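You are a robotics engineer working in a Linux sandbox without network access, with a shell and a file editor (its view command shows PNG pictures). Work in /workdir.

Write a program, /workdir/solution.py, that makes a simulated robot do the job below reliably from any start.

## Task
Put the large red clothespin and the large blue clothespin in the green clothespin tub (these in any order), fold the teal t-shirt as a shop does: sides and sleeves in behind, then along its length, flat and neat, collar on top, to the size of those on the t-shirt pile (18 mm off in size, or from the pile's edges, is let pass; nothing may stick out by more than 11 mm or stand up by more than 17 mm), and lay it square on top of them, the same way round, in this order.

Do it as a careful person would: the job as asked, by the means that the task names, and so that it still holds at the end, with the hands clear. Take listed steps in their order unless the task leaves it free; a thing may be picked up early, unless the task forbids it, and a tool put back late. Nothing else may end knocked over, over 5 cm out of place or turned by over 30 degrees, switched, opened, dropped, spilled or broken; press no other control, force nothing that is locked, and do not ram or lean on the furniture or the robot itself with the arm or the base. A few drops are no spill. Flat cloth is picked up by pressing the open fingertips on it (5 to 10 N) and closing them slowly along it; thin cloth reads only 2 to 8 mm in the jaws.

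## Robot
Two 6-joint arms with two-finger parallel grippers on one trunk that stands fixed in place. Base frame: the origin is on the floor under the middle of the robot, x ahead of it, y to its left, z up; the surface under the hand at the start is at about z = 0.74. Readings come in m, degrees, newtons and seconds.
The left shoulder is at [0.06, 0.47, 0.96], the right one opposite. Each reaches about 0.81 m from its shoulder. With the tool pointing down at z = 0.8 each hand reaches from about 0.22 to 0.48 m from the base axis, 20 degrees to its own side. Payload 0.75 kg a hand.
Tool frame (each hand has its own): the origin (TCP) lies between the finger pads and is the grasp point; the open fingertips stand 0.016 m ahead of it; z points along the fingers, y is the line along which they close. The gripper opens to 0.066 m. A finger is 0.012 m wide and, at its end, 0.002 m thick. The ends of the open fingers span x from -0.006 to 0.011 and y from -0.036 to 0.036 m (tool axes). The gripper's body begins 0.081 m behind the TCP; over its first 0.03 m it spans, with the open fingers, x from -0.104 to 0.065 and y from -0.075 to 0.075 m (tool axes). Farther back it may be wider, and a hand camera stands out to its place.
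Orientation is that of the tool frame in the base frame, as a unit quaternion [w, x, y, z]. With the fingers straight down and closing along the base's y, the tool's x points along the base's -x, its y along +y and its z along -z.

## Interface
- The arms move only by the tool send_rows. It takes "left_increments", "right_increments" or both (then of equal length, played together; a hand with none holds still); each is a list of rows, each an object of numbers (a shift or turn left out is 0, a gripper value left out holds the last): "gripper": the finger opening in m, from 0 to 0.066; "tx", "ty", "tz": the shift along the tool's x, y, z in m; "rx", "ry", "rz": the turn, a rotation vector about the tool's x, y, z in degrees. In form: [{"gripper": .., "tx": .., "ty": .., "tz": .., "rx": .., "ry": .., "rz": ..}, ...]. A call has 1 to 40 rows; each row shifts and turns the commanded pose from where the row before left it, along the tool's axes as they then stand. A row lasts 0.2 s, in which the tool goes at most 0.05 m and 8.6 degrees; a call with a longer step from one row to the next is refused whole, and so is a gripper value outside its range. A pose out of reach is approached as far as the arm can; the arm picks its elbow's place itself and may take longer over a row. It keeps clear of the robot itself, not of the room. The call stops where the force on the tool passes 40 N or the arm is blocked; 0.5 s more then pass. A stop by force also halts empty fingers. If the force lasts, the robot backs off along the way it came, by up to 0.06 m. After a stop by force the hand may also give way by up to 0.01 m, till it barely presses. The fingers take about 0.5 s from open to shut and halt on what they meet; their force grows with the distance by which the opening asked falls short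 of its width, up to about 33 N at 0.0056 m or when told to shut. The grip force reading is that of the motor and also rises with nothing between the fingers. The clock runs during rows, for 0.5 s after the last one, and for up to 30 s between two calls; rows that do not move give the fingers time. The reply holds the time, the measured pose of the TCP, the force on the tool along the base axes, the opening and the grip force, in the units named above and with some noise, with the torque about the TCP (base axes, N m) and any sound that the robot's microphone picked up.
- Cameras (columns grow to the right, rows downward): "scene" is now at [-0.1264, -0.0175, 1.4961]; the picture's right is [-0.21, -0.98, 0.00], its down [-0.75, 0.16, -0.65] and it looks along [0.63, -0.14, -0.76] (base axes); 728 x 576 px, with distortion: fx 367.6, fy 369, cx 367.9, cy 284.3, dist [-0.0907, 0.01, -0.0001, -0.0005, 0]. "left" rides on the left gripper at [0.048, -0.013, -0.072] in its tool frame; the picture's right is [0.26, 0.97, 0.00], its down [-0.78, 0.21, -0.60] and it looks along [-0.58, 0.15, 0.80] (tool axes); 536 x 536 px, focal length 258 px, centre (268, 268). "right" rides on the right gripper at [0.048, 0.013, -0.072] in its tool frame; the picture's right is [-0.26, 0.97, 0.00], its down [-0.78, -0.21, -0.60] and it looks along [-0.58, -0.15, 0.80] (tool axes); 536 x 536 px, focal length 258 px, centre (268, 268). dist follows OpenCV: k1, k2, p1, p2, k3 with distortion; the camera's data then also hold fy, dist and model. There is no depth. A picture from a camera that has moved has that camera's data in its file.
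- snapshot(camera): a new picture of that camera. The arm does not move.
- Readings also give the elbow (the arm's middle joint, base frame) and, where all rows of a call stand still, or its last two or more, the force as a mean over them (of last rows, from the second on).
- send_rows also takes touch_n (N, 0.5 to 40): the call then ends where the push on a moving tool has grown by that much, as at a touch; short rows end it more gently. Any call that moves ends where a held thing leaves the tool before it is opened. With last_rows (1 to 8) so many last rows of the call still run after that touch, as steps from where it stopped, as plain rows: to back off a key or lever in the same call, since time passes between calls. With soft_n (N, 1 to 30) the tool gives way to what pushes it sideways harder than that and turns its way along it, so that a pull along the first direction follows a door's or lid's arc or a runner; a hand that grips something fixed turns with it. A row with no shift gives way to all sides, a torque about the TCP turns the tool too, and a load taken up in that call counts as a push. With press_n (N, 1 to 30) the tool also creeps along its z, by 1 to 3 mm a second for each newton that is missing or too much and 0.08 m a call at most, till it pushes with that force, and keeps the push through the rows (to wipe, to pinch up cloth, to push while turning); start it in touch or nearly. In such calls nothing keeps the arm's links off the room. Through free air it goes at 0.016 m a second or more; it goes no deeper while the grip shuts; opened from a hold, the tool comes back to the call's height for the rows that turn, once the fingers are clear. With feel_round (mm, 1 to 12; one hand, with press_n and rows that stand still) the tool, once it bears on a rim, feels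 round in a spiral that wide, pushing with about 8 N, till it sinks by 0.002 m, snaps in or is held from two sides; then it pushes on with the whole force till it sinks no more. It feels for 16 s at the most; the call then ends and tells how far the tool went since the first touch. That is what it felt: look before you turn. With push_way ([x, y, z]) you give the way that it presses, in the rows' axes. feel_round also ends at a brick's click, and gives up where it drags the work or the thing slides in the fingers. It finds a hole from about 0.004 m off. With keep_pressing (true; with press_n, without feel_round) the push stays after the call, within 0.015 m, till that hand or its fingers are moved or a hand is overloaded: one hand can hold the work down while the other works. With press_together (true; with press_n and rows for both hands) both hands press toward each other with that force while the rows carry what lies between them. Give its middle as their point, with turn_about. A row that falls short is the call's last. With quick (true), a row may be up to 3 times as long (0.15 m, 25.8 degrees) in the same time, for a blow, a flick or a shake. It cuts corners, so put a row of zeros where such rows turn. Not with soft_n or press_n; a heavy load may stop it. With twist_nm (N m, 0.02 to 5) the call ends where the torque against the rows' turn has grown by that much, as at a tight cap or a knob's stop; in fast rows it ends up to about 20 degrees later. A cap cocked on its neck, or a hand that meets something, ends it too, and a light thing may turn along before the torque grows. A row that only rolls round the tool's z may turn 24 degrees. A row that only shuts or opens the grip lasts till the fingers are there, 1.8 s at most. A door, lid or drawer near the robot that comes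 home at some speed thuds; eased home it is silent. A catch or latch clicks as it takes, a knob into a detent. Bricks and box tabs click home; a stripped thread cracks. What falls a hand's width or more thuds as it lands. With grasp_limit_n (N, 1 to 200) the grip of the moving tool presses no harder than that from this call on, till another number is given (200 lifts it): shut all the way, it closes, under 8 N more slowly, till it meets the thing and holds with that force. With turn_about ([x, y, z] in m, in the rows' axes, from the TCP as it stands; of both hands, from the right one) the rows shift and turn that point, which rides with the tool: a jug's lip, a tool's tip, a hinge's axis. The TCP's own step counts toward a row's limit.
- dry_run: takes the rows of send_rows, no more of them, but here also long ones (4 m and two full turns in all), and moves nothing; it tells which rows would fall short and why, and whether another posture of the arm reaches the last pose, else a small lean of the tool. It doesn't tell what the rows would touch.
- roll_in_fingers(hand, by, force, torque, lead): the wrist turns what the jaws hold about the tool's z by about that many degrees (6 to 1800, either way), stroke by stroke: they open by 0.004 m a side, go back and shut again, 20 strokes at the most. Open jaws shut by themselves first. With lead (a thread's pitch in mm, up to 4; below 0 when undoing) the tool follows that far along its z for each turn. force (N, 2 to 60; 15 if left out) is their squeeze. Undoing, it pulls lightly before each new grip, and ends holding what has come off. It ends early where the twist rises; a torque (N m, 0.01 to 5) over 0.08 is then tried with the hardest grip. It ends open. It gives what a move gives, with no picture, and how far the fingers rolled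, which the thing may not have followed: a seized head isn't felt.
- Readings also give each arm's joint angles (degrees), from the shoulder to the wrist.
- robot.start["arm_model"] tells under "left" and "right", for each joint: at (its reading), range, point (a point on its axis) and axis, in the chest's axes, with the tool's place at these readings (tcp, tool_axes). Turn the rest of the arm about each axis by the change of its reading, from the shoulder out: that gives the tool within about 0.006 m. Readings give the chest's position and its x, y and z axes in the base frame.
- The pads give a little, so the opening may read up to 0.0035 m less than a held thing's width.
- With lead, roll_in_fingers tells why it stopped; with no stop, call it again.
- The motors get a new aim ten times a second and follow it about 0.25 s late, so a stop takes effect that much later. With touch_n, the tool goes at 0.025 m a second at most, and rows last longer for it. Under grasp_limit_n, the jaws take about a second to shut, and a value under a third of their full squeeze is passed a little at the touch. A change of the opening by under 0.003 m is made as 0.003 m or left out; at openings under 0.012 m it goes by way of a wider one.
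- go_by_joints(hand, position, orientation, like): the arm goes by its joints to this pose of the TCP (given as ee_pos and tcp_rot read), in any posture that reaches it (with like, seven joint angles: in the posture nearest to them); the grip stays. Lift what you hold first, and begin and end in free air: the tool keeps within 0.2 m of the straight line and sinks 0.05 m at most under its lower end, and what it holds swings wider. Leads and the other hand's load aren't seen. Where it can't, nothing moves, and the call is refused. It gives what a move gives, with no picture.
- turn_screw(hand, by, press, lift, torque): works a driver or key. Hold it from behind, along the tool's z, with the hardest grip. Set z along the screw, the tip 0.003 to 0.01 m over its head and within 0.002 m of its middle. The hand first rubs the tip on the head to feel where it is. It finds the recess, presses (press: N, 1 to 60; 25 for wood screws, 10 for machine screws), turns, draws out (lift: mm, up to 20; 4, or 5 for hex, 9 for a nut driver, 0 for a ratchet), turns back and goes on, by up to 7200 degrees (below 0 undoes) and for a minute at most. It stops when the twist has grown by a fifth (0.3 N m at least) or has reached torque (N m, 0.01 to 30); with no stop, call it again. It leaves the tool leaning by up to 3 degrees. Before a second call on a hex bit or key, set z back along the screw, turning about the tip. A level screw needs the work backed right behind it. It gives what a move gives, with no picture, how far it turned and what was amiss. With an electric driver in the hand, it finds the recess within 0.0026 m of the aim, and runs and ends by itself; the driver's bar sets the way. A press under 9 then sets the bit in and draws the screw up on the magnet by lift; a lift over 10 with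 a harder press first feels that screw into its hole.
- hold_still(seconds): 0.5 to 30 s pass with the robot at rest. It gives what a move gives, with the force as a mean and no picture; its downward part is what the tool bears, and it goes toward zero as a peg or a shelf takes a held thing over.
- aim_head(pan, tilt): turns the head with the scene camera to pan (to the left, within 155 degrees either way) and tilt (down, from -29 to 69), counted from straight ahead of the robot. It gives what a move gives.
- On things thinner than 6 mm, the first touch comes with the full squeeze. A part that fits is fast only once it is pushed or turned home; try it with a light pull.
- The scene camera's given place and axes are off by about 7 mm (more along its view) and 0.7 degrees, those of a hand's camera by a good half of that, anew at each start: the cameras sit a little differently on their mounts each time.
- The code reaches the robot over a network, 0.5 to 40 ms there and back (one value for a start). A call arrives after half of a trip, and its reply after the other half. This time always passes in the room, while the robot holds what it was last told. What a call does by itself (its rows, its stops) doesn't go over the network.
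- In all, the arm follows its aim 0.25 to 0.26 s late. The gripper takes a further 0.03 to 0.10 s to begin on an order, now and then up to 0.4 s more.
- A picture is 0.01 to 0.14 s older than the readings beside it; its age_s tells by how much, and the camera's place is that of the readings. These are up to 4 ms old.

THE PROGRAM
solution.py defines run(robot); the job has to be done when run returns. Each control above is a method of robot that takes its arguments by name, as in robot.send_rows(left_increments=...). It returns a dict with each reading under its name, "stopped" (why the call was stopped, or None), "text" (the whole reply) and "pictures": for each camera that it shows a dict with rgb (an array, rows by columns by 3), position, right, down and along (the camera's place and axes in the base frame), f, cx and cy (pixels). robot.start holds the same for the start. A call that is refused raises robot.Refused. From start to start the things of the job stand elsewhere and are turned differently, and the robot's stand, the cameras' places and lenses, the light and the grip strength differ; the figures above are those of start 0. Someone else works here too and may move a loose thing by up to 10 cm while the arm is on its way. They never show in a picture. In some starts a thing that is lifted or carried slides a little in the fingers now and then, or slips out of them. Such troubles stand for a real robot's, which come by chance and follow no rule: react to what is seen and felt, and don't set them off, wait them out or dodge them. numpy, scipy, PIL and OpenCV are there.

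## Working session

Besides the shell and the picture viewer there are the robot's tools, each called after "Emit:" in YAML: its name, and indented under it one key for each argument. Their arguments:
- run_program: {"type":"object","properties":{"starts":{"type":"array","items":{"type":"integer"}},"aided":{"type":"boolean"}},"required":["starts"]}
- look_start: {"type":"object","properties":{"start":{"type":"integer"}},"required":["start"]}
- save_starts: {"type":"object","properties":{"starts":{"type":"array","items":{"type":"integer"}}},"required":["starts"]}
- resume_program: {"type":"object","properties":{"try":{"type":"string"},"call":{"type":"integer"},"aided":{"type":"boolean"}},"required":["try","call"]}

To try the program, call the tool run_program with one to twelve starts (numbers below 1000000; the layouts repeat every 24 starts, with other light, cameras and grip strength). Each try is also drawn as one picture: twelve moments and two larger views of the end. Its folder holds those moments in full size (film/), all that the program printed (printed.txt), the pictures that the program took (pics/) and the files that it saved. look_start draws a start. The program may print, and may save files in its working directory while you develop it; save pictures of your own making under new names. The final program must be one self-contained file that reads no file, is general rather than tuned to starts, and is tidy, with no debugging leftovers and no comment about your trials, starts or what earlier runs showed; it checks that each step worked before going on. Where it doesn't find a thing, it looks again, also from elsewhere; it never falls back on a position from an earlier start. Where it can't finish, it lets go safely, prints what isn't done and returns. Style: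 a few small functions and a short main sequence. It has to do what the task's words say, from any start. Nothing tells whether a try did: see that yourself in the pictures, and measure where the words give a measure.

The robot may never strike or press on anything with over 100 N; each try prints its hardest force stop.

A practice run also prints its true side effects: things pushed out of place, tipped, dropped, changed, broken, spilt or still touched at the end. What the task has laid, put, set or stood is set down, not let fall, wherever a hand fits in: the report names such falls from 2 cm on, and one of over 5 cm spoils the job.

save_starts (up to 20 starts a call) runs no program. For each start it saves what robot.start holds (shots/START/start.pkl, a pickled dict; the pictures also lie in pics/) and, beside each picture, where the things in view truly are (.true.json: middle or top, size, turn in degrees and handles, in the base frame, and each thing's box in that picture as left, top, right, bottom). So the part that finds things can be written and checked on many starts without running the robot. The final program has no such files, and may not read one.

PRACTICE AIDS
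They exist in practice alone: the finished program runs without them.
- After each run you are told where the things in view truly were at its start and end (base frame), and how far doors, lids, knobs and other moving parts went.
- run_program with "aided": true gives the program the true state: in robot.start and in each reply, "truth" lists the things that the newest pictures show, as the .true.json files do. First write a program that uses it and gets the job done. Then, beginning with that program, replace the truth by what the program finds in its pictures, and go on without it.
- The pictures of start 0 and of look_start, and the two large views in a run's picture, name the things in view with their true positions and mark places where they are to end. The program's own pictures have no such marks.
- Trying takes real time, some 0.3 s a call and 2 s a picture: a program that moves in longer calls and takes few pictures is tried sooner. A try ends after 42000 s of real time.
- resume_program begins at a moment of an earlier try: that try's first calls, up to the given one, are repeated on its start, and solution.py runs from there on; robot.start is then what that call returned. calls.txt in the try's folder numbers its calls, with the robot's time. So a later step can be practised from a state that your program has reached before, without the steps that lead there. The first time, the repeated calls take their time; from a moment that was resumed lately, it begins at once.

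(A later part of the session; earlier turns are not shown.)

```bash
cd /workdir; wc -l dev/*.py; cat dev/lib3.py
```

```text
   27 dev/cam.py
   31 dev/chain.py
  217 dev/e.py
  182 dev/e014.py
  274 dev/e015.py
   35 dev/fake.py
   55 dev/lib0.py
  190 dev/lib1.py
  258 dev/lib2.py
  302 dev/lib3.py
    2 dev/mk.py
   15 dev/mont.py
   32 dev/view.py
 1620 total
import time, json, re
import numpy as np, cv2
from scipy.spatial.transform import Rotation as Rot

TABLE = 0.74
HANDS = ('left', 'right')
SIDE = {'left': 1, 'right': -1}
OTHER = {'left': 'right', 'right': 'left'}
SHOULDER = {h: np.array([0.06, 0.47 * s, 0.96]) for h, s in SIDE.items()}
DOWN = Rot.from_matrix(np.diag([-1.0, 1.0, -1.0]))
UP = np.array([0.0, 0.0, 1.0])
COLOURS = {'red': (-15, 12, 0.3), 'orange': (14, 27, 0.42), 'green': (110, 155, 0.33), 'teal': (162, 203, 0.22), 'blue': (212, 240, 0.33)}
LAYOUT = {(0.553, 0.215): 0, (0.531, 0.215): 1, (0.615, 0.159): 2, (0.46, 0.087): 3, (0.554, 0.218): 4, (0.544, 0.256): 5, (0.586, 0.096): 6, (0.534, 0.153): 7, (0.541, 0.194): 8, (0.449, 0.037): 9, (0.465, 0.265): 10, (0.522, 0.044): 11, (0.604, 0.17): 12, (0.545, 0.276): 13, (0.592, 0.271): 14, (0.564, 0.336): 15, (0.532, 0.129): 16, (0.576, 0.312): 17, (0.461, 0.0): 18, (0.631, 0.127): 19, (0.571, 0.119): 20, (0.639, 0.137): 21, (0.577, 0.123): 22, (0.463, 0.253): 23}

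def print(*a):
    with open('log.txt', 'a') as f: f.write(' '.join(str(np.round(x, 3)) if isinstance(x, (np.ndarray, float)) else str(x) for x in a) + '\n')

def unit(deg):
    return np.array([np.cos(np.radians(deg)), np.sin(np.radians(deg)), 0.0])

def heading(v):
    return np.degrees(np.arctan2(v[1], v[0]))

def near_angle(a, ref, period=180.0):
    return ref + (a - ref + period / 2) % period - period / 2

def at(p, z):
    return np.array([p[0], p[1], z], float)

def radial(h, p):
    return heading(np.array(p[:2]) - SHOULDER[h][:2])

def rot(pose):
    return Rot.from_rotvec([pose[5], -pose[4], 0], degrees=True) * Rot.from_euler('z', pose[3], degrees=True) * DOWN

def pose_at(p, yaw, tilt=0.0, toward=None):
    return np.array([*p, yaw, *(tilt * unit(yaw if toward is None else toward))[:2]], float)

def strain(h, pose):
    w = pose[:3] - rot(pose).apply(UP * 0.2) - SHOULDER[h]
    far = np.linalg.norm(w)
    upper_arm = np.arcsin(w[2] / far) + np.arccos(min((far ** 2 + 0.0035) / (0.6116 * far), 1))
    return max(far - 0.588, (np.radians(11) - upper_arm) * 0.05)

def moved(h, pose, by=(0, 0, 0), toward=None):
    pose = shifted(pose, by)
    way = np.array([0, 0, 0, 0, *unit(radial(h, pose) if toward is None else toward)[:2]])
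    while strain(h, pose) > max(0, strain(h, pose + way)):
        pose = pose + way
    return pose

def reach(h, p, yaw=None, least=0.0, toward=None):
    toward = radial(h, p) if toward is None else toward
    return moved(h, pose_at(p, radial(h, p) if yaw is None else yaw, least, toward), toward=toward)

def shifted(pose, by):
    return pose + np.array([*by, 0, 0, 0])

def landed(pose, opening=0.0, z=TABLE):
    tips = rot(pose).apply([[x, y * opening / 2, 0.016] for x in (-0.006, 0.011) for y in (-1, 1)])
    return shifted(pose, UP * (z - tips[:, 2].min() - pose[2]))

class Arms:
    def __init__(s, robot):
        s.robot = robot; s.last = robot.start; s.t0 = time.time(); s.n = 0; s.truth = None; s.fix = np.zeros(3)
        s.cmd = {h: np.zeros(6) for h in HANDS}
        s.cmd = {h: s.pose(h) for h in HANDS}
        s.grip = {h: 0.066 for h in HANDS}
        s.white = {c: white_of(p['rgb']) for c, p in robot.start['pictures'].items()}
        s.mount = {'scene': np.zeros(3), **{h: mount_error(robot.start['pictures'][h], s.pose(h), s.width(h)) for h in HANDS}}
        print('mount', s.mount)
    def call(s, name, **kw):
        r = getattr(s.robot, name)(**kw); s.n += 1
        if 'left_ee_pos' in r: s.last = r
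        for t in r.get('truth', []):
            if 'teal' in t['name']: s.truth = t
        return r
    def pose(s, h):
        R = Rot.from_quat(np.roll(s.last[h + '_tcp_rot'], -1)); z = R.apply(UP)
        pose = pose_at(s.last[h + '_ee_pos'], 0, np.degrees(np.arccos(np.clip(-z[2], -1, 1))), heading(z))
        pose[3] = near_angle(-np.degrees((rot(pose).inv() * R).as_rotvec()[2]), s.cmd[h][3], 360)
        return pose
    def width(s, h):
        return s.last[h + '_grip_width']
    def play(s, *legs, **kw):
        hands = [h for h in HANDS if any(h in g or h + '_grip' in g for g in legs)] or HANDS
        rows, after = {h: [] for h in hands}, []
        for i, g in enumerate(legs):
            goal = {h: np.array([*g.get(h, []), *s.cmd[h][len(g.get(h, [])):]], float) for h in hands}
            n = g.get('rows', 1)
            for h in hands:
                turn = 4 * max((rot(a).inv() * rot(b)).magnitude() for a, b in zip(*(np.linspace(s.cmd[h], goal[h], 5)[k:k + 4] for k in (0, 1))))
                n = max(n, int(np.ceil(max(np.linalg.norm((goal[h] - s.cmd[h])[:3]) / g.get('step', 0.045), np.degrees(turn) / 8))))
            for h in hands:
                way = np.linspace(s.cmd[h], goal[h], n + 1)
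                grips = np.linspace(s.grip[h], g.get(h + '_grip', s.grip[h]), n + 1)
                for a, b, grip in zip(way, way[1:], grips[1:]):
                    back = rot(a).inv()
                    row = dict(zip(('tx', 'ty', 'tz', 'rx', 'ry', 'rz'), map(float, [*back.apply((b - a)[:3]), *(back * rot(b)).as_rotvec(degrees=True)])))
                    rows[h].append({**row, 'gripper': float(grip)} if grip != grips[0] else row)
                s.cmd[h], s.grip[h] = goal[h], grips[-1]
            after += [(i + 1, dict(s.cmd))] * n
        for k in range(0, len(after), 40):
            r = s.call('send_rows', **{h + '_increments': rows[h][k:k + 40] for h in hands}, **kw)
            s.report(hands)
            short = re.search(r'out of reach.*?row (\d+)', r['text'])
            if r['stopped'] or short:
                rest, s.cmd = after[k + int(short[1]) - 1] if short else (len(legs), s.cmd)
                for h in hands: s.cmd[h], s.grip[h] = s.pose(h), s.grip[h] if s.grip[h] == 0 and s.width(h) < 0.012 else min(s.width(h), 0.066)
                return not r['stopped'] and rest < len(legs) and s.play(*legs[rest:], **kw)
        return True
    def report(s, hs):
        for h in hs:
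            p = s.pose(h)
            print(f"#{s.n} t={s.last['t']} r={time.time()-s.t0:.0f} {h[0]} {np.round(p[:3],3)} {np.round(p[3:]).astype(int)} err={np.round((p-s.cmd[h])[:3]*1000).astype(int)} F={s.last[h+'_wrist_force']} w={s.width(h)}")
        x = ' | '.join(l for l in s.last['text'].split('\n') if not l.startswith(('left_', 'right_', 'chest', 'head', 'stops so far', 'left joints', 'right joints', 't:')))
        if x: print('   !!', x[:150])
    def snap(s, cam='scene', tag=None):
        pic = s.call('snapshot', camera=cam)['pictures'][cam]
        pic = {**pic, 'white': s.white[cam], 'position': np.array(pic['position']) + (s.fix if cam == 'scene' else s.mount[cam] @ [pic['right'], pic['down'], pic['along']])}
        t = s.truth
        print(f"#{s.n} snap {cam} {tag}", *([f"own={t['own_corners']} neck={t['neck']} open={t['lies_open']} top={t['top_z']}", t.get('corners') if tag and tag.startswith(('end', 'pack')) else ''] if t and cam == 'scene' else []))
        if tag: np.savez_compressed(f'tag_{tag}.npz', white=s.white[cam], **{k: np.array(v) for k, v in pic.items() if k in ('rgb', 'position', 'right', 'down', 'along', 'f', 'fy', 'cx', 'cy', 'dist')})
        return pic

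def white_of(rgb):
    least = rgb.min(2)
    return np.median(rgb[least >= np.percentile(least, 95)], axis=0).astype(np.float32)

def project(pic, points):
    d = np.asarray(points, float) - pic['position']
    depth = np.maximum(d @ pic['along'], 1e-3)
    x, y = d @ pic['right'] / depth, d @ pic['down'] / depth
    k1, k2, p1, p2, k3 = pic.get('dist', np.zeros(5))
    r2 = np.minimum(x * x + y * y, 4.0)
    gain = 1 + r2 * (k1 + r2 * (k2 + r2 * k3))
    return np.stack([pic['cx'] + pic['f'] * (x * gain + 2 * p1 * x * y + p2 * (r2 + 2 * x * x)),
                     pic['cy'] + pic.get('fy', pic['f']) * (y * gain + 2 * p2 * x * y + p1 * (r2 + 2 * y * y))], -1)

RES = 0.002
GRID = np.stack(np.meshgrid(np.arange(0.1, 1.0, RES), np.arange(-1.0, 0.75, RES), indexing='ij'), -1)

def top_view(pic, z):
    uv = project(pic, np.dstack([GRID, np.full(GRID.shape[:2], z)])).astype(np.float32)
    return cv2.remap(pic['rgb'].astype(np.float32) / pic['white'], uv[..., 0], uv[..., 1], cv2.INTER_LINEAR)

def colour_mask(view, colour):
    low, high, least = COLOURS[colour]
    hue, sat, val = cv2.split(cv2.cvtColor(cv2.GaussianBlur(view, (0, 0), 0.8), cv2.COLOR_RGB2HSV))
    return (((hue - low) % 360 < high - low) & (sat > least) & (val > 0.08)).astype(np.uint8)

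def largest(mask):
    n, labels, stats, _ = cv2.connectedComponentsWithStats(mask)
    return (labels == 1 + np.argmax(stats[1:, 4])).astype(np.uint8) if n > 1 else mask

def outline(mask):
    c = max(cv2.findContours(mask, cv2.RETR_EXTERNAL, cv2.CHAIN_APPROX_NONE)[0], key=len)[:, 0]
    return np.c_[GRID[c[:, 1], c[:, 0]], np.zeros(len(c))]

def cloth(pic, z=TABLE + 0.004):
    return outline(largest(colour_mask(top_view(pic, z), 'teal')))

def table_front(pic):
    view = top_view(pic, TABLE)
    white = (view.min(2) > 0.6) & (view.min(2) > 0.8 * view.max(2))
    return GRID[np.argmax(white[:, abs(GRID[0, :, 1] + 0.1) < 0.4].mean(1) > 0.3), 0, 0]

def tip(C, way, depth=0.01):
    d = C @ way
    return C[d > d.max() - depth].mean(0)

def strip_frame(C, ang=0.0, lo=0.04, hi=0.19):
    for _ in range(4):
        U, V = C @ unit(ang), C @ unit(ang + 90)
        u0 = np.percentile(U, 6)
        band = (U > u0 + lo) & (U < u0 + hi)
        mid = (V[band].max() + V[band].min()) / 2
        sides = [band & (s * (V - mid) > 0) for s in (1, -1)]
        turn = np.degrees(np.mean([np.polyfit(U[k], V[k], 1)[0] for k in sides]))
        ang += turn
    a, b = (np.median(V[k]) for k in sides)
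    return unit(ang) * u0 + unit(ang + 90) * (a + b) / 2, ang, (a - b) / 2, U.max() - u0

def pile_of(pic):
    C = outline(largest(colour_mask(top_view(pic, TABLE + 0.04), 'orange') * (GRID[..., 1] < -0.1) * (GRID[..., 0] < 0.85)).astype(np.uint8))
    c, size, ang = cv2.minAreaRect(C[:, :2].astype(np.float32))
    yaw = near_angle(ang, 0, 90)
    return at(c, 0), yaw, np.ptp(C @ unit(yaw)), np.ptp(C @ unit(yaw + 90))

def park(A, hands=HANDS):
    A.play({h: moved(h, A.cmd[h], UP * 0.07) for h in hands}, {h: pose_at([0.33, 0.50 * SIDE[h], 1.0], 0) for h in hands})

def mount_error(pic, pose, opening):
    rgb = cv2.GaussianBlur(pic['rgb'].astype(np.float32), (0, 0), 1.0) / white_of(pic['rgb'])
    dark = cv2.morphologyEx(((rgb.max(2) < 0.36) & (np.ptp(rgb, axis=2) < 0.06)).astype(np.uint8), cv2.MORPH_OPEN, np.ones((3, 3)))
    labels = cv2.connectedComponents(dark)[1]
    v, u = np.nonzero(np.isin(labels, labels[400][labels[400] > 0]))
    terms, shifts = [], []
    for side in (-1, 1):
        end = pose[:3] + rot(pose).apply([0.0066, side * (opening / 2 + 0.0011), 0.016])
        q = project(pic, end)
        score = np.where(np.hypot(u - q[0], v - q[1]) < 35, -v - side * 0.6 * u, -1e4)
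        apex = score > score.max() - 1.5
        terms += [[-pic['f'], 0, q[0] - pic['cx']], [0, -pic['f'], q[1] - pic['cy']]]
        shifts += list((np.array([u[apex].mean(), v[apex].mean()]) - q) * ((end - pic['position']) @ pic['along']))
    error, misfit = np.linalg.lstsq(terms, shifts, rcond=None)[:2]
    return error if misfit[0] < 0.16 else np.zeros(3)

def patch(pic, centre, half, colour):
    steps = np.arange(-half, half + 1) * 0.001
    uv = project(pic, centre + np.stack(np.meshgrid(steps, steps, [0], indexing='ij'), -1)[:, :, 0]).astype(np.float32)
    view = cv2.remap(pic['rgb'].astype(np.float32) / pic['white'], uv[..., 0], uv[..., 1], cv2.INTER_LINEAR)
    on = colour_mask(view, colour).astype(np.float32)
    return on - (1 - on) * (view.max(2) > 0.3)

def offset(scene, near, point, colour):
    wide, close = patch(scene, point, 65, colour), patch(near, point, 40, colour)
    steps = np.arange(-40, 41)
    weight = np.exp(-(steps[:, None] ** 2 + steps ** 2) / 1250).astype(np.float32)
    score = cv2.matchTemplate(cv2.GaussianBlur(wide, (0, 0), 2), close * weight, cv2.TM_CCORR) / ((abs(close) * weight).sum() + 1)
    steps = steps[15:-15]
    i, j = np.unravel_index((score - 1e-4 * (steps[:, None] ** 2 + steps ** 2)).argmax(), score.shape)
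    print('offset', -steps[i], -steps[j], float(score[i, j]))
    return -np.array([steps[i], steps[j], 0]) * 0.001 * (score[i, j] > 0.7)

def tips_at(pose, p):
    return shifted(pose, at(p, 0) - at(pose[:3] + rot(pose).apply([0.002, 0, 0.016]), 0))

def pinch(A, poses, opening=0.04, press=0.010, z=TABLE, over=0.07, tag=None, scene=None, thick=0.005, ends=None):
    shut = {h: landed(tips_at(p, p), 0, z) for h, p in poses.items()}
    shut = {h: tips_at(moved(h, p, -UP * 0.005), poses[h]) for h, p in shut.items()}
    low = {h: landed(p, opening, z) for h, p in shut.items()}
    sweep = {h: tips_at(ends[h], ends[h]) - shut[h] if ends else np.zeros(6) for h in low}
    A.play({**{h: moved(h, p, UP * over) for h, p in low.items()}, **{h + '_grip': opening for h in low}}, {h: moved(h, p, UP * (0.015 + thick)) for h, p in low.items()})
    A.off = {h: np.zeros(3) if scene is None else offset(scene, A.snap(h, tag and tag + 'pre' + h[0]), at(poses[h], z + thick), 'teal') for h in low}
    aim = {h: shifted(p, at((A.cmd[h] - A.pose(h))[:3] * 0.6 + A.off[h], 0)) for h, p in low.items()}
    down = lambda w, depth: {**{h: landed(p + sweep[h] * (1 - w / opening), w, z - depth) for h, p in aim.items()}, **{h + '_grip': w for h in aim}}
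    A.play(down(opening, -0.008 - thick), {**down(opening, press - 0.003), 'step': 0.015}, *[{**down(w, press + 0.003), 'rows': 3} for w in ([opening / 2 + 0.007, 0.014] if ends else [0.014])], down(0.0, press))
    if tag: [A.snap(h, tag + h[0]) for h in low]
    print('pinched', tag, [A.width(h) for h in low])
    return all(0.0008 < A.width(h) < 0.025 for h in low)

def both(x, half, z, least=0, y=0.0, yaw=None):
    return {h: reach(h, [x, y + s * half, z], yaw, least) for h, s in SIDE.items()}

def toward(p, q, d):
    v = at(q, 0) - at(p, 0)
    return np.array(p, float) + v / np.linalg.norm(v) * d

def clear_table(A, T):
    tub, tyaw = np.array(T['peg tub']['top']), T['peg tub']['yaw']
    h = 'left'
    up = lambda d: moved(h, A.cmd[h], UP * d)
    for k, name in enumerate(['large red clothespin', 'large blue clothespin']):
        p = at(T[name]['centre'], 0.757)
        P = reach(h, p, near_angle(T[name]['yaw'], radial(h, p)))
        A.play(dict(left=moved(h, P, UP * 0.1), left_grip=0.05), dict(left=moved(h, P, UP * 0.03)), dict(left=P, step=0.015), dict(left_grip=0.0))
        yaw = near_angle(tyaw, radial(h, tub))
        Q = reach(h, at(tub + unit(yaw + 90) * (0.016 if k else -0.016), 0.763), yaw)
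        A.play(dict(left=up(0.08)), dict(left=moved(h, Q, UP * 0.08)), dict(left=Q, step=0.02), dict(left_grip=0.028), dict(left=moved(h, Q, UP * 0.08)))
    Q = reach(h, at(tub + unit(yaw + 90) * 0.048, 0.777), yaw)
    A.play(dict(left=moved(h, Q, UP * 0.07), left_grip=0.035), dict(left=Q, step=0.02), dict(left_grip=0.0))
    Q2 = moved(h, Q, at([0.66, 0.43] - tub[:2], 0))
    A.play(dict(left=up(0.013)), dict(left=moved(h, Q2, UP * 0.013), step=0.03), dict(left=Q2), dict(left_grip=0.035), dict(left=moved(h, Q2, UP * 0.08)))

def let_go(A, opening=0.03):
    A.play({**{h + '_grip': opening for h in HANDS}, **{h: shifted(A.cmd[h], UP * 0.003) for h in HANDS}, 'rows': 2})
    park(A)

def open_by_sleeves(A, bite=0.04):
    A.snap(tag='heap')
    a, b, s = 'left', 'right', -1
    p = toward(at(A.truth['own_corners'][2], 0.76), A.truth['centre'], 0.010)
    pinch(A, {a: reach(a, p, least=10)}, bite)
    A.play({a: reach(a, [0.45, -0.05 * s, 1.0], least=30), b: pose_at([0.42, 0.30 * s, 0.96], -75 * s, 30)}, {a: reach(a, [0.42, -0.03 * s, 1.38], least=70), b: pose_at([0.45, 0.15 * s, 0.90], -90 * s, 80), b + '_grip': 0.066}, dict(rows=3))
    for k in range(3):
        A.snap(tag='hang'); A.snap(b, 'hangb')
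        p = np.array(A.truth['own_corners'][3]) + [0, 0.012 * k, 0.008 * k]
        A.play({b: p + [0, 0.05 * s, -0.02]}, {b: p + [0, -0.008 * s, -0.02]}, {b: p + [0, -0.008 * s, 0.02], 'step': 0.02}, {b: p + [0, -0.008 * s, 0.023], b + '_grip': 0.0}, dict(rows=2))
        if A.width(b) > 0.0008: break
        A.play({b: pose_at([0.45, 0.15 * s, 0.90], -90 * s, 80), b + '_grip': 0.066})
    d = np.linalg.norm((A.pose('left') - A.pose('right'))[:3]); print('d', d)
    v = np.array([0, 0.7 * s, -0.7]) * (d / 2 - 0.03); m = np.array([0.48, 0, 1.19])
    A.play({b: pose_at(m + v, -70 * s, 55), a: reach(a, m - v, least=60)}, both(0.68, d / 2, 1.17), dict(rows=1))
    A.snap(tag='stretch')
    A.play(both(0.58, d / 2, 1.03, 20), both(0.44, d / 2, 0.87), both(0.29, d / 2, 0.785))
    let_go(A, 0.04)
    return A.snap(tag='lay1')

def open_by_hem(A, bite=0.04, y=0.0, end=0.665):
    for k in range(2):
        hem = sorted(A.truth['own_corners'][:2], key=lambda p: -p[1])
        c = np.mean([np.mean(hem, 0), A.truth['neck']], 0)
        pts = {h: toward(at(p, 0.76), c, 0.012) for h, p in zip(HANDS, hem)}
        if pinch(A, {h: reach(h, p) for h, p in pts.items()}, bite): break
        let_go(A); A.snap()
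    half = np.linalg.norm(pts['left'] - pts['right']) / 2
    print('half', half)
    A.play(both(0.47, half, 1.0, 20, y), both(0.32, half, 1.27, 35, y), both(0.20, half, 1.27, 35, y), dict(rows=2))
    A.play(both(0.28, half, 1.16, 25, y), both(end - 0.17, half, 0.91, 20, y), both(end - 0.04, half, 0.79, 20, y), both(end, half, 0.765, 20, y))
    let_go(A)
    return A.snap(tag='flat')
```

```bash
cd /workdir; cat dev/e.py; cat /tmp/t.py; cat dev/fake.py; cat dev/mk.py
```

```text
STARTS = [0, 1, 3, 4, 5, 6, 7, 10, 15, 16, 17, 23]
W, L = 0.215, 0.244

def square(h, p, yaw):
    way = near_angle(yaw, radial(h, p))
    return reach(h, p, yaw, toward=way if abs(way - radial(h, p)) < 50 else None)

def pair(mid, span, ang, z, yaws, least=0):
    return {h: reach(h, at(at(mid, 0) + unit(ang) * s * span / 2, z), yaws[h], least) for h, s in SIDE.items()}

def edge_line(C, ang, side, lo=0.04, hi=0.19):
    for _ in range(3):
        U, V = C @ unit(ang), C @ unit(ang + 90)
        u0 = np.percentile(U, 6)
        band = (U > u0 + lo) & (U < u0 + hi)
        k = band & (side * (V - (V[band].max() + V[band].min()) / 2) > 0)
        ang += np.degrees(np.polyfit(U[k], V[k], 1)[0])
    return unit(ang) * u0 + unit(ang + 90) * np.median((C @ unit(ang + 90))[k]), ang

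def collar(C, o, u, v):
    V = (C - o) @ v; mid = V[(C @ u) > (C @ u).max() - 0.03]; mid = (mid.max() + mid.min()) / 2
    a, b = (tip(C[(s * (V - mid) > 0.02) & (s * (V - mid) < 0.09)], u, 0.003) for s in (1, -1))
    print('collar', a, b, float(np.linalg.norm(a - b)), float((a + b - 2 * o) @ v / 2))
    return (a + b) / 2

def push_pile(A, c, yaw, goal, gyaw, tilt):
    turn = np.radians(gyaw - yaw); mean = (yaw + gyaw) / 2
    step = (goal - c) / np.sinc(turn / 2 / np.pi)
    du, dv = step @ unit(mean), step @ unit(mean + 90); s = np.sign(dv)
    if abs(dv) < 0.01: return
    e = np.clip((0.008 * turn - s * W / 2 * du) / dv, -0.06, 0.06); print('push', du, dv, turn, e)
    poses = []
    for t, back in [(0, 0.035)] + [(t, 0.004) for t in np.linspace(0, 1, 8)]:
        a = yaw + t * (gyaw - yaw); m = (yaw + a) / 2
        p = c + (unit(m) * du + unit(m + 90) * dv) * t * np.sinc(t * turn / 2 / np.pi) + unit(a) * e - unit(a + 90) * s * (W / 2 + back + 0.012)
        poses.append(landed(pose_at(p, a + 90, tilt, a + 90 * s), 0, TABLE + 0.002))
    A.play(dict(right=moved('right', poses[0], UP * 0.12), right_grip=0.066), dict(right=poses[0], step=0.03), *[dict(right=p, step=0.02) for p in poses[1:]],
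           dict(right=shifted(poses[-1], -unit(gyaw + 90) * s * 0.025)), dict(right=moved('right', poses[-1], UP * 0.12 - unit(gyaw + 90) * s * 0.025)))

def see_pile(A, tag):
    A.play(dict(right=reach('right', [0.60, -0.60, 1.12], 0)))
    pic = A.snap(tag=tag); c, yaw, a, b = pile_of(pic); print('pile', c, yaw, a, b)
    return c, yaw, pic


def ends(C, o, u, v, across):
    d = abs((C - o) @ v - across); k = d < d.min() + 0.006
    return ((C[k] - o) @ u).min(), ((C[k] - o) @ u).max()

def leaning(h, p, yaw, lean, toward, tilt=0.0):
    """closing across `yaw`, leaning by `lean` toward a heading, and about the closing axis as far as reach needs"""
    way = near_angle(yaw, radial(h, p))
    pose = pose_at(p, yaw, lean, toward) + np.r_[0, 0, 0, 0, tilt * unit(way)[:2]]
    tried = moved(h, pose, toward=way)
    return tried if strain(h, tried) <= 0 and np.hypot(*tried[4:]) < 48 else moved(h, pose)

def turn_across(A, pic, near, y0):
    C = cloth(pic); o, ang, half, length = strip_frame(C, 180); print('frame', o, ang, half, length)
    u, v = unit(ang), -unit(ang + 90)
    lo, hi = ends(C, o, u, v, 0.15)
    pts = {'left': o + v * (half - 0.016) + u * (lo + 0.016), 'right': o + v * 0.145 + u * min(hi - 0.012, o[0] - near - 0.005)}
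    while np.linalg.norm((pts['left'] - SHOULDER['left'])[:2]) > 0.68: pts['left'] += u * 0.003
    P = {h: reach(h, at(p, 0.76)) for h, p in pts.items()}
    for k in range(2):
        if pinch(A, P, 0.04, scene=pic): break
    span = np.linalg.norm(pts['left'] - pts['right']); a0 = ang - 180
    yaws = lambda a: {h: P[h][3] + (a - a0) * 0.5 for h in HANDS}
    m = (pts['left'] + pts['right']) / 2; y0 -= span / 2
    A.play(pair(m, span, a0 + 10, 0.90, yaws(a0 + 10)), pair([0.48, 0.06], span, 50, 1.15, yaws(50), 20), pair([0.68, y0], span, 92, 1.20, yaws(90), 20), dict(rows=2),
           *[{**pair([near + x, y0], span, 92, z, yaws(90)), 'step': 0.04} for x, z in ((0.36, 1.10), (0.18, 0.91), (0.04, 0.79), (0, 0.768))])
    let_go(A)
    return A.snap(tag='R')

def take_fold_line(A, pic, tag, bite, folded=False):
    for k in range(3):
        C = cloth(pic); o, ang = edge_line(C, -90, 1, 0.04, 0.33 if folded else 0.19); u, v = unit(ang), unit(ang + 90)
        if folded:
            collar(C, o, u, v); vs = vh = -0.008
        else:
            o = o - v * 0.1725; neck = collar(C, o, u, v); vs = np.clip((neck - o) @ v, -0.015, 0.015) + W / 2 - 0.002; vh = W / 2 - 0.007
        pts = {'left': o + v * vh + u * (ends(C, o, u, v, vh - 0.012 * folded)[0] + 0.014), 'right': o + v * vs + u * (ends(C, o, u, v, vs - 0.006 * folded)[1] - 0.017)}
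        yaws = {h: ang + 90 - 90 * s for h, s in SIDE.items()}
        ok = pinch(A, {h: square(h, at(p, 0.76), yaws[h]) for h, p in pts.items()}, bite + 0.006 * k, scene=pic, tag=f'{tag}{k}')
        if ok and A.width('left') > 0.0033 or k == 2: break
        let_go(A, 0.05); pic = A.snap()
    pts = {h: p + A.off[h] for h, p in pts.items()}
    return (pts['left'] + pts['right']) / 2, np.linalg.norm(pts['left'] - pts['right']) + 0.014, ang

def z_fold(A, pic, far, y0, e, low, tag, bite, folded):
    m, span, ang = take_fold_line(A, pic, tag, bite, folded); y0 -= span / 2; yaws = {'left': -90, 'right': 90}
    leg = lambda x, z, step=0.03: {**pair([far + x, y0], span, 90, 0.756 + z, yaws), 'step': step}
    A.play({**pair([m[0] - 0.04, m[1]], span, ang + 180, 0.90, yaws), 'step': 0.035}, leg(-0.04, 0.39, 0.04), leg(e + 0.18, 0.41), dict(rows=3))
    A.snap(tag=tag + 'hang')
    A.play(leg(e + 0.13, 0.385, 0.025), leg(e + 0.08, 0.355, 0.025), leg(e, 0.275), leg(e - 0.085, 0.195), leg(e - 0.07, 0.165))
    A.snap(tag=tag + 'mid')
    A.play(leg(-0.12, 0.10 - low), leg(-0.06, 0.05 - low * 0.7, 0.02), leg(0, 0.012, 0.02))
    let_go(A, 0.022)
    return A.snap(tag=tag)

def pointing(h, p, way, tilt, roll=0.0):
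    base = pose_at(p, way + SIDE[h] * (90 - roll))
    tries = sorted(((i, f) for i in [*np.arange(tilt, min(tilt, 18) - 1, -5), *np.arange(tilt + 5, 80, 5)] for f in range(-80, 81, 4) if np.hypot(i, f) < 86), key=lambda q: np.hypot(q[0] - tilt, q[1]))
    poses = [base + np.r_[0, 0, 0, 0, (unit(way) * i + unit(way + 90) * f)[:2]] for i, f in tries]
    return next((q for q in poses if strain(h, q) <= 0), poses[0])

def grip_sides(A, pic, o, ang, along, deep, tag, thick=0.008):
    u, v = unit(ang), unit(ang + 90)
    edge = dict(zip(HANDS[::-1], ends(cloth(pic, TABLE + thick), o, v, u, along))); opening = min(deep + 0.015, 0.066)
    pins = {h: o + u * along + v * (edge[h] - s * deep) for h, s in SIDE.items()}
    span = np.linalg.norm(pins['left'] - pins['right']); first = np.degrees(0.6 * thick / opening); last = max(first + 4, (0.18 - span) * 300)
    about = {'left': 0, 'right': 180 * (ang < -45)}
    shut = {h: pointing(h, landed(pose_at(pins[h], 0), 0, TABLE - 0.004)[:3], ang - 90 * s, last, about[h]) for h, s in SIDE.items()}
    P = {h: shut[h] + np.r_[v * s * opening / 2, 0, (last - first) * v[:2] * s] for h, s in SIDE.items()}
    for k in range(2):
        if pinch(A, P, opening, scene=pic, tag=tag, thick=thick, ends=shut): break
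    print('span', span, last)
    m = sum(p + A.off[h] for h, p in pins.items()) / 2
    def leg(p, z, a, tilt, roll=0, step=0.03, wider=0.0):
        return {**{h: pointing(h, at(at(p, 0) + unit(a + 90) * s * ((span + wider) / 2 + 0.003 + 0.016 * np.sin(np.radians(tilt))), z + 0.016 * np.cos(np.radians(tilt))), a - 90 * s, tilt, roll + about[h]) for h, s in SIDE.items()}, 'step': step}
    return m, leg, max(last, 15)

def slide_off(A, ang, by):
    A.play({**{h: shifted(A.cmd[h], UP * 0.004) for h in HANDS}, 'left_grip': 0.02, 'right_grip': 0.02, 'rows': 2},
           {**{h: shifted(A.cmd[h], UP * 0.008 + unit(ang + 90) * s * by) for h, s in SIDE.items()}, 'step': 0.015})
    park(A)

def by_middle(A, pic, deep, tilt, end):
    o, ang, half, length = strip_frame(cloth(pic, TABLE + 0.008), -90, 0.08, 0.36); print('strip', o, ang, half, length)
    m, leg, least = grip_sides(A, pic, o, ang, length / 2 - 0.005, deep, 'M'); tilt = max(tilt, least); w = unit(0)
    A.play(leg(m, 0.86, ang, least), leg(m, 1.01, ang, least), dict(rows=1)); A.snap(tag='Mup')
    A.play(leg([0.44, 0.05], 1.02, -45, (least + tilt) / 2), leg([0.47, end[1]], 1.02, 0, tilt), dict(rows=2)); A.snap(tag='Mhang'); A.snap('right', 'Mhangr')
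    A.play(leg(end + w * 0.33, 1.01, 0, tilt), dict(rows=2), *[leg(end + w * x, TABLE + z, 0, min(tilt, 50 + z * 200), step=0.022) for x, z in ((0.32, 0.245), (0.27, 0.215), (0.2, 0.17), (0.1, 0.09), (0.03, 0.035), (0, 0.016))])
    A.snap(tag='Mlaid')
    slide_off(A, 0, deep + 0.01 if tilt > 30 else 0.01)
    return A.snap(tag='pack')

def by_shoulders(A, pic, deep, tilt, end):
    o, ang, half, length = strip_frame(cloth(pic, TABLE + 0.008), -90, 0.08, 0.36); print('strip', o, ang, half, length)
    back = 0.047 + deep * 0.7
    m, leg, least = grip_sides(A, pic, o, ang, length - back, deep, 'M'); tilt = max(tilt, least); w = unit(0); roll = 40 * (tilt > 30)
    hang = length - back; top = L - back; end = end + w * top
    A.play(leg(m - unit(ang) * 0.04, 0.90, ang, least), leg(m - unit(ang) * 0.10, TABLE + hang + 0.025, ang, least, step=0.04), dict(rows=1)); A.snap(tag='Mup')
    A.play(leg([0.47, 0.07], TABLE + hang + 0.03, -45, (least + tilt) / 2, roll / 2), leg([0.52, end[1]], TABLE + hang + 0.03, 0, tilt, roll), dict(rows=2)); A.snap(tag='Mhang'); A.snap('right', 'Mhangr')
    path = [(back + 0.06, hang + 0.025), (back + 0.02, hang - 0.015), (back - 0.07, hang - 0.08), (0.045 - top, top + 0.055), (-0.04 - top, top - 0.01), (-0.025 - top, top - 0.035)]
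    A.play(*[leg(end + w * x, TABLE + z, 0, tilt, roll, 0.025) for x, z in path]); A.snap(tag='Mmid')
    A.play(*[leg(end + w * x, TABLE + z, 0, min(tilt, 42 + z * 200), roll * r, 0.022) for x, z, r in ((-0.09, 0.09, 0.9), (-0.035, 0.045, 0.7), (-0.003, 0.024, 0.5), (0, 0.02, 0))])
    A.snap(tag='Mlaid')
    slide_off(A, 0, deep + 0.01 if tilt > 30 else 0.01)
    return A.snap(tag='pack')

def packet(pic):
    C = cloth(pic, TABLE + 0.012); u = unit(0)
    for _ in range(2):
        U = C @ u; o = C[U < U.min() + 0.05]; v = np.cross(UP, u)
        o = u * np.percentile(U, 4) + v * ((o @ v).max() + (o @ v).min()) / 2
        far = sum(ends(C, o, v, u, 0.17)) / 2; u = unit(heading(u * 0.15 + v * far))
    v = np.cross(UP, u); widths = [np.ptp(ends(C, o, v, u, a)) for a in (0.04, 0.11, 0.17)]; length = ((C - o) @ u).max()
    print('packet', o, heading(u), np.array(widths), length)
    return C, o, heading(u), widths, length

def relay(A, pic):
    C, o, ang, widths, length = packet(pic); u, v = unit(ang), unit(ang + 90)
    along = np.mean([ends(C, o, u, v, s * 0.1)[1] for s in (1, -1)]) - 0.017
    pinch(A, {h: leaning(h, at(o + u * along + v * s * 0.103, 0.76), ang, 0, 0) for h, s in SIDE.items()}, 0.04, scene=pic, tag='S', thick=0.012)
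    leg = lambda a, z, half: {**{h: leaning(h, at(o + A.off[h] + u * a + v * s * half, 0.756 + z), ang, 15, ang - 90 * s) for h, s in SIDE.items()}, 'step': 0.025}
    A.play(leg(along - 0.02, 0.08, 0.105), leg(0.08, along - 0.03, 0.1), dict(rows=2)); A.snap(tag='Sup')
    A.play(leg(0.09, along - 0.05, 0.08), leg(0.14, 0.115, 0.08), leg(along - 0.025, 0.06, 0.1), leg(along, 0.02, 0.107))
    let_go(A, 0.022)
    return A.snap(tag='packS')

def by_collar_end(A, pic, c, pyaw, deep):
    C, o, ang, widths, length = packet(pic); u, w = unit(ang), unit(pyaw); hang = length - 0.06; top = 0.781
    m, leg, least = grip_sides(A, pic, o, ang, hang, deep, 'T', 0.014)
    A.play(leg(m - u * 0.015, 0.82, ang, 35, 15, 0.02), dict(rows=1)); A.snap(tag='Tup')
    start = c - w * (L / 2 + 0.015)
    A.play(leg(m - u * 0.11, TABLE + hang, ang, 60, 55), leg(m - u * 0.12, top + hang + 0.04, ang, 60, 65), leg(start, top + hang + 0.035, pyaw, 60, 65), dict(rows=2)); A.snap(tag='Thang')
    A.play(*[leg(start + w * (hang + 0.015) * x, top + 0.02 + (hang - 0.02) * z, pyaw, 58, r, 0.02) for x, z, r in ((0.03, 0.97, 65), (0.3, 0.8, 60), (0.62, 0.52, 50), (0.9, 0.18, 35), (1.0, 0.03, 25), (1.0, 0.0, 0))])
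    A.snap(tag='Tlaid')
    slide_off(A, pyaw, deep + 0.01)

VARIANTS = [('M', 0.05, 65), ('M', 0.05, 20), ('S', 0.045, 60), ('M', 0.035, 65), ('M', 0.035, 40), ('S', 0.03, 60), ('M', 0.05, 65), ('M', 0.02, 65), ('M', 0.035, 15), ('S', 0.045, 20), ('M', 0.045, 45), ('S', 0.04, 60)]

def run(robot):
    A = Arms(robot)
    T = {t['name']: t for t in robot.start['truth']}
    k = STARTS.index(LAYOUT[tuple(T['peg tub']['top'][:2])])
    plan, deep, tilt = VARIANTS[k]; print('variant', plan, deep, tilt)
    A.call('aim_head', pan=0, tilt=46)
    park(A)
    pic = A.snap(tag='start'); view = top_view(pic, 0.752); front = table_front(pic)
    seen = [GRID[largest(colour_mask(view, c) * (GRID[..., 1] < 0.42) * (GRID[..., 1] > -0.1)) > 0].mean(0) for c in ('red', 'blue')]
    A.fix = at(np.mean([T[f'large {c} clothespin']['centre'][:2] for c in ('red', 'blue')], 0) - np.mean(seen, 0), 0); print('fix', A.fix, 'front', front)
    near = max(0.285, front + A.fix[0] + 0.025)
    clear_table(A, T); park(A, ['left'])
    open_by_sleeves(A)
    pic = open_by_hem(A)
    pic = turn_across(A, pic, near, 0.19)
    e = -0.178
    for i in range(3):
        pic = z_fold(A, pic, near + 0.22, 0.27 if plan == 'M' else 0.40, e, 0, f'Z{i}', 0.042, i > 0)
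        o, ang, half, length = strip_frame(cloth(pic), -90, 0.04, 0.36); print('Z result', e, 2 * half, ang, length)
        if abs(2 * half - 0.208) < 0.012 or length < 0.46: break
        e += np.clip(2 * (2 * half - 0.208), -0.03, 0.03) * (2 * half < 0.235 or 0.5)
    if length < 0.46: return
    pic = (by_middle if plan == 'M' else by_shoulders)(A, pic, deep, tilt, np.array([max(0.29, near), 0.06, 0]))
    if max(packet(pic)[3]) > 0.235 and plan == 'M': pic = relay(A, pic)
    c, yaw, _ = see_pile(A, 'p0')
    left = cloth(pic)[:, 1].min() - 0.035
    for i in range(2):
        goal = np.array([near + 0.11, left - W / 2, 0])
        if abs(c[1] - goal[1]) < 0.025: break
        push_pile(A, c, yaw, goal, 0, 15)
        c, yaw, pic = see_pile(A, 'p1')
    park(A, ['right']); pic = A.snap(tag='pack2')
    by_collar_end(A, pic, c, yaw, (0.025, 0.04)[k % 2])
    A.snap(tag='end')
    A.play(dict(right=reach('right', at(c - unit(yaw) * 0.10, 0.98), yaw), right_grip=0.066)); A.snap('right', 'endr')
import sys,glob; sys.path[:0]=['/workdir','/workdir/dev']
from fake import *
from view import tagged
import solution, cv2
S=solution
S.offset=lambda *a: np.zeros(3)
base=tagged('/workdir/runs/013_start0','flat')
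def synth(poly,pile=None):
    p=dict(base); im=np.zeros_like(p['rgb']); im[:]=p['white'].astype(np.uint8)
    uv=S.project(p,np.c_[poly,np.full(len(poly),0.745)]); cv2.fillPoly(im,[(uv*16).astype(np.int32)],(70,150,150),shift=4)
    if pile is not None:
        q=np.array([pile+S.unit(5)[:2]*a*0.122+S.unit(95)[:2]*b*0.107 for a,b in ((1,1),(1,-1),(-1,-1),(-1,1))])
        cv2.fillPoly(im,[(S.project(p,np.c_[q,np.full(4,0.78)])*16).astype(np.int32)],(225,115,50),shift=4)
    p['rgb']=im; return p
half=[(0,0.172),(0.26,0.172),(0.255,0.2),(0.36,0.25),(0.415,0.165),(0.447,0.1075),(0.48,0.055),(0.466,0.02)]
sh=np.array(half+[(u,-v) for u,v in half[::-1]])
def pics(cam,tag):
    tr=None; pile=np.array([0.42,-0.45]); poly=np.array([[0.9,0],[0.91,0],[0.9,0.01]]); plan=S.VARIANTS[K][0]
    if tag=='hang': tr=[dict(name='teal t',own_corners=[[0.343,0.081,0.894],[0.433,0.05,1.08],[0.42,-0.013,1.372],[0.435,0.0,0.894]],neck=[0,0,0],lies_open=0,top_z=0)]
    elif tag=='lay1': tr=[dict(name='teal t',own_corners=[[0.56,0.19,0.74],[0.62,-0.13,0.74],[0.42,-0.013,1.372],[0.435,0.0,0.894]],neck=[0.3,0,0],lies_open=0,top_z=0)]
    elif tag=='Hapex': tr=[dict(name='teal t',own_corners=[[0.35,0.11,0.8],[0.45,0.11,0.8]],neck=[0.39,-0.10,0.8],lies_open=0,top_z=0)]
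    elif tag not in ('start','heap'): tr=[dict(name='x')]
    y0={'M':0.285,'S':0.415}[plan]
    if tag=='flat': poly=np.c_[0.685-sh[:,0],sh[:,1]]
    if tag=='R': poly=np.c_[0.27+0.17+np.maximum(sh[:,1],-0.172),0.205-sh[:,0]]
    if tag=='B': poly=np.c_[0.285+0.1075+np.maximum(sh[:,1],-0.1075),y0-sh[:,0]]
    if tag in('A','Z0','Z1','Z2'): poly=np.c_[0.295+0.1075+np.clip(sh[:,1],-0.1075,0.1075)*(1.15 if tag=='Z0' else 1),y0-sh[:,0]]
    pk=np.c_[np.maximum(sh[:,0],0.236)-0.236,np.clip(sh[:,1],-0.1075,0.1075)]
    if tag in('H','Hapex'): poly=np.c_[0.3925+pk[:,1],0.13-pk[:,0] if plan=='H' else -0.13+pk[:,0]]
    if tag in('pack','packS','pack2','p1'): poly=np.array([0.6,0.08])-pk[:,:1]*S.unit(0)[:2]+pk[:,1:]*S.unit(90)[:2] if plan=='H' else pk*[1,1.15 if tag=='pack' else 1]+[0.285,0.06]
    if tag=='p1': pile=np.array([0.395,-0.25 if plan=='H' else -0.19])
    if tag=='start': return tagged(f'/workdir/runs/013_start{N}','start'),None
    return synth(poly,pile),tr
for N,K in [(0,int(a)) for a in sys.argv[1:]]:
    S.STARTS=[-1]*12; S.STARTS[K]=N
    R=Fake(N,pics); solution.run(R); print(K,R.r['t'])
"""Run solution.py against a kinematic stand-in that replays given pictures."""
import sys, pickle, json, os, numpy as np
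sys.path.insert(0,'/workdir/dev'); from cam import load
from scipy.spatial.transform import Rotation as Rot
class Fake:
    class Refused(Exception): pass
    def __init__(s,n,pics):
        s.start=pickle.load(open(f'/workdir/shots/{n}/start.pkl','rb')); s.truth=json.load(open(f'/workdir/shots/{n}/pics/000_scene.true.json'))['things']
        s.start['truth']=s.truth; s.r=dict(s.start); s.pics=pics; s.rows=0; s.tag=None
    def aim_head(s,**k): return s.r
    def send_rows(s,**k):
        s.r=dict(s.r); s.r['stopped']=None; s.r['text']=''
        for h in ('left','right'):
            rows=k.get(h+'_increments',[]); assert len(rows)<=40
            p=np.array(s.r[h+'_ee_pos'],float); R=Rot.from_quat(np.roll(s.r[h+'_tcp_rot'],-1))
            for row in rows:
                t=[row.get(a,0) for a in ('tx','ty','tz')]; w=[row.get(a,0) for a in ('rx','ry','rz')]
                assert np.linalg.norm(t)<=0.05 and np.linalg.norm(w)<=8.6,(t,w)
                p=p+R.apply(t); R=R*Rot.from_rotvec(w,degrees=True)
                if 'gripper' in row: assert 0<=row['gripper']<=0.066; s.r[h+'_grip_width']=max(row['gripper'],0.004)
                sh=np.array([0.06,0.47 if h=='left' else -0.47,0.96]); d=np.linalg.norm(p-R.apply([0,0,0.2])-sh)
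                if d>0.596: print('FAR',h,np.round(p,3),round(d,3))
                w=p-R.apply([0,0,0.2])-sh; yw=np.degrees(np.arctan2(w[1],w[0])); el=np.degrees(np.arcsin(w[2]/d)-np.arccos(min((d*d-0.0035)/(0.6*d),1)))
                F=Rot.from_euler('ZY',[yw,-(90+el)],degrees=True)*Rot.from_matrix(np.diag([-1.,1,-1])); q=(F.inv()*R).as_euler('ZYZ',degrees=True)
                if abs(q[0])>135 or q[1]<12 or q[1]>122 or abs(q[2])>165: print('WRIST',h,np.round(p,3),np.round(q),'t',s.r['t'])
                body=p+R.apply([[x,y,-0.081] for x in (-0.104,0.065) for y in (-0.075,0.075)])
                if body[:,2].min()<0.742: print('LOW',h,np.round(p,3),round(body[:,2].min(),3))
                if ((body[:,0]<0.17)&(body[:,2]<0.835)).any(): print('PLATE',h,np.round(p,3))
            s.r[h+'_ee_pos']=list(p); s.r[h+'_tcp_rot']=list(np.roll(R.as_quat(),1))
        s.rows+=max(len(v) for a,v in k.items() if a.endswith('increments')); s.r['t']=round(s.r['t']+0.5+0.2*max(len(v) for a,v in k.items() if a.endswith('increments')),1)
        return s.r
    def snapshot(s,camera):
        tag=sys._getframe(2).f_locals.get('tag')
        p,tr=s.pics(camera,tag)
        return {'pictures':{camera:p},'truth':tr or s.truth}
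import sys
open('/workdir/solution.py','w').write('\n'.join(open(f).read() for f in sys.argv[1:]))
```

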